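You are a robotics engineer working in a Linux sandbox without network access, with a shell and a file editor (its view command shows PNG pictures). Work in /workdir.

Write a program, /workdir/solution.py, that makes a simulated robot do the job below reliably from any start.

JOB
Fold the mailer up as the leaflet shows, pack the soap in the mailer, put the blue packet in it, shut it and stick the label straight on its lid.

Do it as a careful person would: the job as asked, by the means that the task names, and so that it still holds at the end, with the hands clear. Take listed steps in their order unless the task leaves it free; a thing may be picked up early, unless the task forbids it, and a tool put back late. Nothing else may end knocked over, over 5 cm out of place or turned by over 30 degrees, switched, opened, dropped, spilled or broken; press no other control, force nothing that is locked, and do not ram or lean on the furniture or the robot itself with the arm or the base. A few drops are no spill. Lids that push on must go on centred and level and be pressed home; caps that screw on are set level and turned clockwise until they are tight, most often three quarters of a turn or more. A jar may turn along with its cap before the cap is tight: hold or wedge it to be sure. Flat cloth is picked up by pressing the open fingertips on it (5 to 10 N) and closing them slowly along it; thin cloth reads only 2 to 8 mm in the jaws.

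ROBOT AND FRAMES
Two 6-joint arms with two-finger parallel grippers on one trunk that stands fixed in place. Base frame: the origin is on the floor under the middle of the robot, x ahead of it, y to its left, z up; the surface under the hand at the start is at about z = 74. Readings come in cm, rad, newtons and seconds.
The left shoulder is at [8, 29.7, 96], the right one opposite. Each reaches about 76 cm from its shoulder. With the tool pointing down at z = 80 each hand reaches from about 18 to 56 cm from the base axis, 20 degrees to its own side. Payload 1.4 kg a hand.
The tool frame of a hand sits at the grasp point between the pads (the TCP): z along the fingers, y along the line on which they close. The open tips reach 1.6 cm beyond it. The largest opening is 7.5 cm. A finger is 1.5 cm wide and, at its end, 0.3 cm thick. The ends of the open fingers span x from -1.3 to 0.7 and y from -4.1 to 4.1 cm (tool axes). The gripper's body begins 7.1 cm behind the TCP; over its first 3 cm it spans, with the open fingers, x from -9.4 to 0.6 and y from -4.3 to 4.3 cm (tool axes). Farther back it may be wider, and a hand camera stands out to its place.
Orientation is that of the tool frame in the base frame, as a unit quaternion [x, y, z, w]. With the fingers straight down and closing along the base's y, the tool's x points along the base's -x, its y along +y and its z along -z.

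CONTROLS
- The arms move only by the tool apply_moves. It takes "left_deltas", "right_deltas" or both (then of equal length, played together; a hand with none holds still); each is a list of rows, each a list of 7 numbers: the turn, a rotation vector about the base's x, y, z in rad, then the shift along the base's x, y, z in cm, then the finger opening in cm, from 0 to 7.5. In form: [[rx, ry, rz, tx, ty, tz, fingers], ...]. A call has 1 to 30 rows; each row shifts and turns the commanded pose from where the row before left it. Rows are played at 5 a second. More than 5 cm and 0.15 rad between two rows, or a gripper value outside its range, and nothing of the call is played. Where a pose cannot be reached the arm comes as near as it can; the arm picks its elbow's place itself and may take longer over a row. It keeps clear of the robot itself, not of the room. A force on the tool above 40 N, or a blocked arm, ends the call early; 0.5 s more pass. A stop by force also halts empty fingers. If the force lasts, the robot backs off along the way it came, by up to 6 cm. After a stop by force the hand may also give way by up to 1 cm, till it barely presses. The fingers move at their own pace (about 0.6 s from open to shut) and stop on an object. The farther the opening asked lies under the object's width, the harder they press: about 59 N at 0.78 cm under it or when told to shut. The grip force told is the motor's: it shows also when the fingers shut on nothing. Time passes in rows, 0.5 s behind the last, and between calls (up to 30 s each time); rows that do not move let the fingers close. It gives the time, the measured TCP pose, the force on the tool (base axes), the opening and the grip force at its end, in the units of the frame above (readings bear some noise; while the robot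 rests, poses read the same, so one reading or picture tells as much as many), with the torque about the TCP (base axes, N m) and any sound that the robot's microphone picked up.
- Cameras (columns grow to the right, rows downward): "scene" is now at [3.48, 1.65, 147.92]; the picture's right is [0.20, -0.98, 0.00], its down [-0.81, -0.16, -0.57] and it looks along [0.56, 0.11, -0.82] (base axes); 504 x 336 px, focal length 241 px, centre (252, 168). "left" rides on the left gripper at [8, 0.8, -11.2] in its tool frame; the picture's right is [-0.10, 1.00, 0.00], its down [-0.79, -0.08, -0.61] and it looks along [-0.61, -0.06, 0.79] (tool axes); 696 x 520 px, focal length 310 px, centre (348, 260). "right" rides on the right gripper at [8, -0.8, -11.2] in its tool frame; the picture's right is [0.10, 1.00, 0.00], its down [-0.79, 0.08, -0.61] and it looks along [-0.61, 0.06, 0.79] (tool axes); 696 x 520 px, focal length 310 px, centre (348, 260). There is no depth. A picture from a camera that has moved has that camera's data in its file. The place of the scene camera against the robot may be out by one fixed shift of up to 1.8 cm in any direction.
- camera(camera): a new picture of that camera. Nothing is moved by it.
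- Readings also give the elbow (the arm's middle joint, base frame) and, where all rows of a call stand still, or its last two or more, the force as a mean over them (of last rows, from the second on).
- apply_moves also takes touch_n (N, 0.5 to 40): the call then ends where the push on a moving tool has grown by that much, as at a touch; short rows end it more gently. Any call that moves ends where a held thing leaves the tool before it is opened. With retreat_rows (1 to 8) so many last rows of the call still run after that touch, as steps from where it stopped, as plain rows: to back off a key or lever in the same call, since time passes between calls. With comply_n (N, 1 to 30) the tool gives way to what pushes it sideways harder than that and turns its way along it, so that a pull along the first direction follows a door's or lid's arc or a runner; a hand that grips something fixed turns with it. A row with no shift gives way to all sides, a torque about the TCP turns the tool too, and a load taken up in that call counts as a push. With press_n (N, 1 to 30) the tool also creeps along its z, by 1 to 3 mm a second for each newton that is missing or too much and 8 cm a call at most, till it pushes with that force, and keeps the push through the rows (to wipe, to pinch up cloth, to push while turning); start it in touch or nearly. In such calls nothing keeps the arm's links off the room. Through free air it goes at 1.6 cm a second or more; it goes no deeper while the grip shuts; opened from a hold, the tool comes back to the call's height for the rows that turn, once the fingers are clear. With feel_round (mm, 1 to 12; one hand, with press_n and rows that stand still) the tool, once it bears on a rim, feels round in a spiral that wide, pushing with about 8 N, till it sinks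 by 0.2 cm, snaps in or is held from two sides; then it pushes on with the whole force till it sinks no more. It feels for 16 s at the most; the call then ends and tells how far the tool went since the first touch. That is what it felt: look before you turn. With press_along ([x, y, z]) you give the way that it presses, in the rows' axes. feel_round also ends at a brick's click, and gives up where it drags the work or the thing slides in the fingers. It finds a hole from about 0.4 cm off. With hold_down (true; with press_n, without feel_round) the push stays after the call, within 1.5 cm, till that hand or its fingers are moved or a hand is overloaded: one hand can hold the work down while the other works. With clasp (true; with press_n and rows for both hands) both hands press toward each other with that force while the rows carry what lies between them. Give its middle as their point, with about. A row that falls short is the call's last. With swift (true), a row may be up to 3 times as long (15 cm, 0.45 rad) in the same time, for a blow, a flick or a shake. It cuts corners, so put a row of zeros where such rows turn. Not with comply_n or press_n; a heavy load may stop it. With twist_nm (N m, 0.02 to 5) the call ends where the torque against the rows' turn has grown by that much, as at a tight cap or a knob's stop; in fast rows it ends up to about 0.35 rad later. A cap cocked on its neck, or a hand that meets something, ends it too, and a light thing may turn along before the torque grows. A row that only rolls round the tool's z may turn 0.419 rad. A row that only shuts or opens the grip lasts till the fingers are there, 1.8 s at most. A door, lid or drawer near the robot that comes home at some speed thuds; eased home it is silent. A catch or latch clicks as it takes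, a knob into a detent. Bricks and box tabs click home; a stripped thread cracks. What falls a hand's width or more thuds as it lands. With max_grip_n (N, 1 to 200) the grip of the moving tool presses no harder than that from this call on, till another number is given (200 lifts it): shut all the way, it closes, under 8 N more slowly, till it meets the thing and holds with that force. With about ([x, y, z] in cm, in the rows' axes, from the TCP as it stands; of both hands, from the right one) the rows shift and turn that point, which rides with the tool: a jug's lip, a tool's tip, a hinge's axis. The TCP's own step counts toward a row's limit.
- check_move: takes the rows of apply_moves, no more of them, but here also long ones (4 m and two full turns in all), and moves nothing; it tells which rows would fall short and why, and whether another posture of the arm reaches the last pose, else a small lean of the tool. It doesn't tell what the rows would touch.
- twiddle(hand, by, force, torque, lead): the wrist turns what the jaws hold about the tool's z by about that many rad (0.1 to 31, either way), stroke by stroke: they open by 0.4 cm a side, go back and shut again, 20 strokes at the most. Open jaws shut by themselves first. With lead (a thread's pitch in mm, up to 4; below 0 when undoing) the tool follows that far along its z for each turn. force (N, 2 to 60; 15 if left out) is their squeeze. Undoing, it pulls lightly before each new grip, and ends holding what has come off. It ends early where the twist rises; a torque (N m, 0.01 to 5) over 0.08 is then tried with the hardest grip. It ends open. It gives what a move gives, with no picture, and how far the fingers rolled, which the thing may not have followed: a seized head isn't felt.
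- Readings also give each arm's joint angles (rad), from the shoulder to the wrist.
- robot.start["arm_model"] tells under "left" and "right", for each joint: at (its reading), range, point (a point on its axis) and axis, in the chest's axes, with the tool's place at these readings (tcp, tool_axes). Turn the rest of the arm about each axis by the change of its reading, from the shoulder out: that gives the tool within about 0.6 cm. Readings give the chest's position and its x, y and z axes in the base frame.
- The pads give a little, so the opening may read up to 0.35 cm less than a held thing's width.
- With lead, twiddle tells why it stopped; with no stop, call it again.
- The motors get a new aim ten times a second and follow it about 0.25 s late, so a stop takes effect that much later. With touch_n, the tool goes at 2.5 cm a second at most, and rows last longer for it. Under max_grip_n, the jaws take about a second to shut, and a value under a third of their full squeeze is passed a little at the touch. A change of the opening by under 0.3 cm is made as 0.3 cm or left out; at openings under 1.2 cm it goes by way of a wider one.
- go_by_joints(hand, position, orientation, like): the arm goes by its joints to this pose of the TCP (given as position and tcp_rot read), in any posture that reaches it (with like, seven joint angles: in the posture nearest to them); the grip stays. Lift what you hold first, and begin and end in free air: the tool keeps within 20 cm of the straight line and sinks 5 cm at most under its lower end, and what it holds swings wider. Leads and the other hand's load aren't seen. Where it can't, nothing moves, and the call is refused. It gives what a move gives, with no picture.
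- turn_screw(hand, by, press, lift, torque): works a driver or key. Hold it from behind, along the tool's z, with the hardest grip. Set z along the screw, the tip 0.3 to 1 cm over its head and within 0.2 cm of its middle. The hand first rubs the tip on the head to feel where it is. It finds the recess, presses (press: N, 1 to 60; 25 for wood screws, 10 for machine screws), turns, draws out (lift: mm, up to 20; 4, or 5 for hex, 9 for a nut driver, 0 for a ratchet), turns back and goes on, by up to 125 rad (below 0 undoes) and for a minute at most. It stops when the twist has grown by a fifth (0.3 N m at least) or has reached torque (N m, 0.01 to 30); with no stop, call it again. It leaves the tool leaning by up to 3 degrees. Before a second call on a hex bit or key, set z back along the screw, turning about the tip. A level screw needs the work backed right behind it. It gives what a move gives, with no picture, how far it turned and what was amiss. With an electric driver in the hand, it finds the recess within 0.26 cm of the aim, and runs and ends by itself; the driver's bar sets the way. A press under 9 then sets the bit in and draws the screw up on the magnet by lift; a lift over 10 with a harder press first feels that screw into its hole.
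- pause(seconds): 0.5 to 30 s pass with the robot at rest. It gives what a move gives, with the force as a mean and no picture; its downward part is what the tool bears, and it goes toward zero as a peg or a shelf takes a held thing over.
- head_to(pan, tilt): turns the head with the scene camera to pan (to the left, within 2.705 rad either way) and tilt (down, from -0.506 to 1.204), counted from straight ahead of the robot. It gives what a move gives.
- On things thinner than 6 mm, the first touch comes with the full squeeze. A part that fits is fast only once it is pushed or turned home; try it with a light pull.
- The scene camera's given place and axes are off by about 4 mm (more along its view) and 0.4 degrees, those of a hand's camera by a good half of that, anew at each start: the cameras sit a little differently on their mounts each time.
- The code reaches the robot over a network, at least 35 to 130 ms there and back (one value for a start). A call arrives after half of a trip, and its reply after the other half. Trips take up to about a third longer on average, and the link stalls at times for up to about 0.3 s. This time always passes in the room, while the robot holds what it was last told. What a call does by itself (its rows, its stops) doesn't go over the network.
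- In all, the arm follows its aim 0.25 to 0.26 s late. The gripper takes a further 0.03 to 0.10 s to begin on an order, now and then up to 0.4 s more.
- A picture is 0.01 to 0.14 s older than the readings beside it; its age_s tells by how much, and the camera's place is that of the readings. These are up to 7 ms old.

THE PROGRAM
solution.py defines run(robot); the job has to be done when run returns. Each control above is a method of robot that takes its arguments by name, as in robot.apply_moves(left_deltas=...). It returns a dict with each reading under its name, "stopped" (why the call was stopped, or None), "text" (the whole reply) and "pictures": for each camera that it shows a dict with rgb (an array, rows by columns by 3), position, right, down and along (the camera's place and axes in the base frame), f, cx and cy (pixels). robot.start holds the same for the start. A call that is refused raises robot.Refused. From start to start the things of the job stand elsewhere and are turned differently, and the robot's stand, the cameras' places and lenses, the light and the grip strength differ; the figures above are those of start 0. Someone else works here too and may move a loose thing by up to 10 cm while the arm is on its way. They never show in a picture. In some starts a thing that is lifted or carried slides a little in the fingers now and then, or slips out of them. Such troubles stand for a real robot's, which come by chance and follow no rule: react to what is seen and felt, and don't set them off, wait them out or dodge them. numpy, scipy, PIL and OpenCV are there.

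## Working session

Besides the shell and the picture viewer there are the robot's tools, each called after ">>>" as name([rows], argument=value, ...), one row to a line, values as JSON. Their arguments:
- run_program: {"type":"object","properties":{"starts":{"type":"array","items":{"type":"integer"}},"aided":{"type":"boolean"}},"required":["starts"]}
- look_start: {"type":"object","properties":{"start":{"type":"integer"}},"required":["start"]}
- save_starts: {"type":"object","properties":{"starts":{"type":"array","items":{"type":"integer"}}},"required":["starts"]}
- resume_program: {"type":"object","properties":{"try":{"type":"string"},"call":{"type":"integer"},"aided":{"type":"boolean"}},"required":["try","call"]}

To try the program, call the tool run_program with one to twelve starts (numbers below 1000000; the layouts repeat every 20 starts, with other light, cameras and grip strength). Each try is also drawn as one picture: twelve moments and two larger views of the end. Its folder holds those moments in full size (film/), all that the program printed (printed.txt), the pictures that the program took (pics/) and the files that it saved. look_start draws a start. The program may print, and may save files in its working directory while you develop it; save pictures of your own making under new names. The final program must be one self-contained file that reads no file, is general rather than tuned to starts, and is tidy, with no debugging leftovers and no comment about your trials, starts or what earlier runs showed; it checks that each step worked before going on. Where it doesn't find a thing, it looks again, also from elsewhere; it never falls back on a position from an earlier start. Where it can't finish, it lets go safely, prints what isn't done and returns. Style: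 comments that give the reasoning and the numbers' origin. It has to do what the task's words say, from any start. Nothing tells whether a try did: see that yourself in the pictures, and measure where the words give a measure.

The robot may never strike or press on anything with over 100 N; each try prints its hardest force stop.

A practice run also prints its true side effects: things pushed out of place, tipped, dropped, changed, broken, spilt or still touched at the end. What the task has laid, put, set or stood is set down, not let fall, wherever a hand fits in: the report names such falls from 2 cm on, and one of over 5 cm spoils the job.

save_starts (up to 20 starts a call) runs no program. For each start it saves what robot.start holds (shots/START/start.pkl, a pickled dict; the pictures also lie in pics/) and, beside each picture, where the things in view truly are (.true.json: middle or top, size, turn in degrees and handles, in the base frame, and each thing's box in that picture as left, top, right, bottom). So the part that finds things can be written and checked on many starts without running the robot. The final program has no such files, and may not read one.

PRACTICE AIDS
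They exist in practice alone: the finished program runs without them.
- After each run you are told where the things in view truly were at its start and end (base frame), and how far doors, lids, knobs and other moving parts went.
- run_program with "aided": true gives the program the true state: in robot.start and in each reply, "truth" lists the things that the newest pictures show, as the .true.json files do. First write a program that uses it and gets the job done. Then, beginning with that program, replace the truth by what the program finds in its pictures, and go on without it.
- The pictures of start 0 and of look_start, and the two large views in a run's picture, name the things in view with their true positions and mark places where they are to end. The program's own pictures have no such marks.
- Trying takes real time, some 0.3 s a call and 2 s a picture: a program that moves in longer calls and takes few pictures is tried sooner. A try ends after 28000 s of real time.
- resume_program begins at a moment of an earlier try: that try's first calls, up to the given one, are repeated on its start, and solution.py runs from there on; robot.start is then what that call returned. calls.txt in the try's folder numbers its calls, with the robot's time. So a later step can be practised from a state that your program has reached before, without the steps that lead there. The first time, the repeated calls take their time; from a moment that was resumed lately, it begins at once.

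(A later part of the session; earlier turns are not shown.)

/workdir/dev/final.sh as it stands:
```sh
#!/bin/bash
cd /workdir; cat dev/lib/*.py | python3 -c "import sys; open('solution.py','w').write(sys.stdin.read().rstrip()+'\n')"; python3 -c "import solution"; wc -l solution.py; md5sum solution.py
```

>>> resume_program(try="095_start215", call=339, aided=true)

```text
start 215: the program ran to its end; ended at 663 s after 40 calls; force stops 0; side effects: none; picture: runs/103_start215/film.png
truly, at the start (base frame, cm): mailer middle [32.3, -1.2, 74.1], turned -81.0 degrees; soap middle [47.5, 18.2, 74.9], turned -152.0 degrees; mailer inside top [32.7, -1.1, 74.3], turned -81.0 degrees; blue packet middle [36.8, 23.0, 74.8], turned 12.0 degrees; label middle [42.2, -24.4, 81.5], turned -114.0 degrees; mailer right outer wall middle [34.2, -13.0, 74.1], turned to -0.0 degrees (shut 90.0, open 0.0); mailer right front ear middle [26.6, -13.5, 74.1], turned to -0.0 degrees (shut 90.0, open 0.0); mailer right wall top middle [34.7, -15.9, 74.1], turned to -0.0 degrees (shut 90.0, open 0.0); mailer right inner wall middle [35.2, -18.8, 74.1], turned to 0.0 degrees (shut 90.0, open 0.0); mailer right back ear middle [41.7, -11.0, 74.1], turned to 0.0 degrees (shut 90.0, open 0.0); mailer front wall middle [24.6, -2.4, 74.1], turned to 0.0 degrees (shut 90.0, open 0.0); mailer left wall top middle [29.8, 13.6, 74.1], turned to -0.0 degrees (shut 90.0, open 0.0); mailer left outer wall middle [30.3, 10.7, 74.1], turned to -0.0 degrees (shut 90.0, open 0.0); mailer left inner wall middle [29.3, 16.5, 74.1], turned to -0.0 degrees (shut 90.0, open 0.0); mailer left back ear middle [38.0, 11.2, 74.1], turned to 0.0 degrees (shut 90.0, open 0.0); mailer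 back wall middle [40.0, 0.1, 74.1], turned to -0.0 degrees (shut 90.0, open 0.0)
truly, at the end (base frame, cm): mailer middle [42.3, 4.4, 74.1], turned -51.0 degrees; soap middle [41.0, 6.1, 75.2], turned 129.0 degrees; mailer inside top [42.6, 4.6, 74.3], turned -51.0 degrees; label middle [42.2, -24.4, 81.5], turned -114.0 degrees; mailer lid middle [46.3, 7.6, 84.4], turned to 1.7 degrees (shut 90.0, open 0.0); mailer left wall top middle [36.6, 11.4, 79.5], turned to 81.2 degrees (shut 90.0, open 0.0); mailer front wall middle [38.3, 1.1, 76.8], turned to 89.4 degrees (shut 90.0, open 0.0); mailer left inner wall middle [36.8, 11.1, 77.0], turned to 97.9 degrees (shut 90.0, open 0.0); mailer left lid wing middle [39.9, 15.5, 84.5], turned to 0.0 degrees (shut 90.0, open 0.0); mailer left front ear middle [34.3, 9.5, 76.7], turned to 89.4 degrees (shut 90.0, open 0.0); mailer left outer wall middle [36.4, 11.7, 76.8], turned to 89.5 degrees (shut 90.0, open 0.0); mailer tuck flap middle [46.2, 7.6, 91.7], turned to -0.0 degrees (shut 90.0, open 0.0); mailer back wall middle [46.3, 7.7, 76.8], turned to 89.2 degrees (shut 90.0, open 0.0); mailer right wall top middle [48.0, -2.6, 79.5], turned to 79.5 degrees (shut 90.0, open 0.0); mailer right inner wall middle [47.7, -2.3, 77.0], turned to 99.6 degrees (shut 90.0, open 0.0); mailer right front ear middle [45.7, -4.5, 76.7], turned to 89.4 degrees (shut 90.0, open 0.0)
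truly, parts that move: mailer right outer wall turns from 90 (shut) to 0 (open) degrees: -0 at the start, -0 to 89.6 on the way, 89.6 at the end; mailer right front ear turns from 90 (shut) to 0 (open) degrees: -0 at the start, -0 to 89.4 on the way, 89.4 at the end; mailer right wall top turns from 90 (shut) to 0 (open) degrees: -0 at the start, -0 to 79.5 on the way, 79.5 at the end; mailer right inner wall turns from 90 (shut) to 0 (open) degrees: 0 at the start, 0 to 99.6 on the way, 99.6 at the end; mailer right back ear turns from 90 (shut) to 0 (open) degrees: 0 at the start, 0 to 0 on the way, 0 at the end; mailer front wall turns from 90 (shut) to 0 (open) degrees: 0 at the start, 0 to 89.4 on the way, 89.4 at the end; mailer left wall top turns from 90 (shut) to 0 (open) degrees: -0 at the start, -0 to 81.2 on the way, 81.2 at the end; mailer left outer wall turns from 90 (shut) to 0 (open) degrees: -0 at the start, -0 to 89.5 on the way, 89.5 at the end
```

```bash
cd /workdir; cut -c1-220 runs/103_start215/log.txt | head -70
```

```text
RESUME /workdir/runs/096_start215/keep_8.pkl 1.36
STEP 8 packing the soap call 322 t=606 real=0
   SEE pack:2 324s x=42.1(+0.1) y=4.0(-0.2) yaw=-51(-0.3) lid=1 mis=0.018 0s | x=42.0 y=4.2 yaw=-51 soap=19.2,46.8,74.9,-89,0 packet=51.1,38.6,74.8,0,0 label=42.2,-24.4,81.5,-114,0 feeder=46.3,-26.2,77.7,-114,0
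   FIND goods soap 325s 0 None |
   FIND goods soap 326s 0 [19.5 46.5 90. ] |
612 nudge:17 travel L g1.99 | side-=90 rim-=81
   tip [19.34 46.24 79.07] [20.82 45.85 79.33] z [ 0.16 -0.05 -0.99] x [-0.95  0.25 -0.17] F [-0.5 -0.1  0.3] gap 1.99 None
613 nudge:18 go L |
   tip [19.44 46.26 76.51] [20.92 45.86 76.77] z [ 0.16 -0.05 -0.99] x [-0.95  0.26 -0.17] F [-0.6  0.   0.6] gap 0.0 None
615 nudge:19 feel L |
   tip [19.46 46.24 75.97] [20.94 45.85 76.23] z [ 0.16 -0.05 -0.99] x [-0.95  0.26 -0.17] F [-0.7  1.   1.5] gap 0.0 stopped in row 4 (left hand): the force on the tool changed by as much as was asked; the commanded pos
616 nudge:19 feel L |
   tip [19.41 46.26 75.97] [20.89 45.87 76.23] z [ 0.16 -0.05 -0.99] x [-0.95  0.25 -0.17] F [0.7 0.5 0.9] gap 0.0 stopped in row 2 (left hand): the force on the tool changed by as much as was asked; the commanded pose n
620 nudge:21 follow L | back=89 lid=3 soap=26.2,42.6,74.9,-89,0
   tip [27.81 41.44 75.77] [29.28 41.04 76.02] z [ 0.16 -0.04 -0.99] x [-0.95  0.26 -0.16] F [-1.4  0.2  3.3] gap 0.0 None
621 nudge:22 lift_off L |
   tip [27.96 41.36 78.69] [29.44 40.95 78.96] z [ 0.17 -0.04 -0.99] x [-0.95  0.26 -0.17] F [ 0.6 -0.1 -0.9] gap 0.0 None
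629 pick_up:12 travel L |
   tip [27.71 40.33 80.52] [27.72 41.86 80.74] z [-0.04  0.14 -0.99] x [-0.01 -0.99 -0.14] F [ 0.   0.6 -0.1] gap 7.45 None
   FIND goods soap 339l 0 [25.7 43.  91.5] |
630 pick_up:12 travel L |
   tip [26.17 41.36 80.51] [26.14 42.89 80.73] z [-0.05  0.14 -0.99] x [ 0.02 -0.99 -0.14] F [ 0.7  0.8 -0.2] gap 7.45 None
   FIND goods soap 341l 0 [25.7 42.9 90. ] |
631 pick_up:15 settle L |
   tip [25.97 41.92 77.71] [25.93 43.45 77.93] z [-0.05  0.14 -0.99] x [ 0.02 -0.99 -0.14] F [-0.2 -0.5  0.2] gap 7.45 None
632 pick_up:15 settle L |
   tip [25.8  41.81 77.56] [25.77 43.35 77.77] z [-0.05  0.14 -0.99] x [ 0.02 -0.99 -0.14] F [-0.6  0.3  0.3] gap 7.45 None
   FIND goods soap 344l 0 [25.7 42.8 90. ] |
634 pick_up:23 feel L |
   tip [25.63 42.15 74.56] [25.6  43.69 74.78] z [-0.05  0.14 -0.99] x [ 0.02 -0.99 -0.14] F [ 0.9 -0.5  0.9] gap 7.45 None
638 pick_up:25 follow L g5.21 | front=89
   tip [25.61 42.11 74.47] [25.58 43.64 74.69] z [-0.06  0.14 -0.99] x [ 0.02 -0.99 -0.14] F [ 0.   0.3 -0.4] gap 5.21 None
639 pick_up:30 go L g5.21 | soap=26.1,42.2,78.4,-89,0
   tip [25.65 41.66 77.94] [25.62 43.19 78.15] z [-0.06  0.14 -0.99] x [ 0.02 -0.99 -0.14] F [ 0.  -0.4 -1.7] gap 5.21 None
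650 lay_in:4 travel L g5.21 | rim+=80 inner+=100 soap=39.7,4.8,82.9,128,2
   tip [39.13  5.49 82.52] [40.08  4.28 82.74] z [ 0.13 -0.08 -0.99] x [-0.61  0.78 -0.14] F [-1.2  1.2 -0.7] gap 5.21 None
651 lay_in:4 travel L g5.21 |
   tip [39.    5.8  82.84] [39.95  4.6  83.06] z [ 0.13 -0.08 -0.99] x [-0.62  0.78 -0.14] F [ 0.6 -0.4 -1.7] gap 5.21 None
   SEE lay_in:6 351s,352l x=42.1(+0.1) y=4.0(-0.2) yaw=-51(+0.1) lid=-0(-3) mis=0.001 0s |
652 lay_in:7 travel L g5.21 | inner-=98 fe-=89 be-=89 side+=90
   tip [39.    5.85 82.81] [39.96  4.65 83.03] z [ 0.13 -0.08 -0.99] x [-0.62  0.77 -0.14] F [ 0.7 -0.4 -0.8] gap 5.21 None
653 set_down:3 settle L g5.21 | soap=40.7,6.1,81.2,129,2
   tip [40.17  6.8  80.84] [41.14  5.61 81.05] z [ 0.13 -0.07 -0.99] x [-0.62  0.77 -0.14] F [-1.   0.1  0. ] gap 5.21 None
654 set_down:3 settle L g5.21 |
   tip [40.1   6.74 80.77] [41.06  5.54 80.98] z [ 0.13 -0.07 -0.99] x [-0.62  0.77 -0.14] F [-0.7  0.3  0. ] gap 5.21 None
655 set_down:3 settle L g5.21 |
   tip [40.15  6.65 80.73] [41.1   5.46 80.94] z [ 0.13 -0.07 -0.99] x [-0.62  0.77 -0.14] F [-1.9  1.9 -1.8] gap 5.21 None
658 set_down:5 feel L g5.21 | soap=40.9,6,75.3,129,1
   tip [40.26  6.61 74.91] [41.22  5.41 75.13] z [ 0.13 -0.07 -0.99] x [-0.62  0.77 -0.14] F [-0.1  0.1 -0.3] gap 5.21 stopped in row 13 (left hand): the force on the tool changed by as much as was asked; the commanded p
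659 set_down:5 feel L g5.21 |
   tip [40.26  6.64 74.86] [41.22  5.44 75.08] z [ 0.13 -0.07 -0.99] x [-0.62  0.77 -0.14] F [0.4 0.6 0.3] gap 5.21 stopped in row 2 (left hand): the force on the tool changed by as much as was asked; the commanded pose 
660 set_down:9 follow L |
   tip [40.24  6.62 74.86] [41.2   5.42 75.08] z [ 0.13 -0.07 -0.99] x [-0.62  0.77 -0.14] F [ 0.3  0.1 -0.3] gap 5.8 None
662 set_down:11 go L |
   tip [40.06  6.61 80.67] [41.01  5.41 80.88] z [ 0.13 -0.07 -0.99] x [-0.62  0.77 -0.14] F [ 0.2  0.6 -0.7] gap 5.8 None
662 lay_in:9 go L |
   tip [39.1   5.83 82.73] [40.05  4.63 82.96] z [ 0.13 -0.08 -0.99] x [-0.61  0.78 -0.15] F [ 0.9 -1.8 -0.9] gap 5.8 None
   FIND goods soap 362l 0 [ 40.9   5.9 128. ] | fe+=89
DONE x=42.0 y=4.2 yaw=-51.0 back=89 be-=89 front=89 fe+=89 fe-=89 inner+=100 inner-=98 lid=3 rim+=80 rim-=81 side+=90 side-=90
UNTIL call 362
END 662.5 real 53
```

```bash
cd /workdir; dev/final.sh; rm -rf dev/lib_104; cp -r dev/lib dev/lib_104; wc solution.py; python3 -m pyflakes solution.py 2>&1 | head; grep -n "open(\|pickle\|truth\|log(" solution.py | head
```

```text
2506 solution.py
9369b1f2be97f6165a84c991e9ee67fd  solution.py
  2506  14830 114545 solution.py
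python3.13: No module named pyflakes
123:    """Kinematics of one arm, and the difference between its readings and the truth.
359:        red, green, blue = np.moveaxis(np.log(soft + 3), 2, 0)
```

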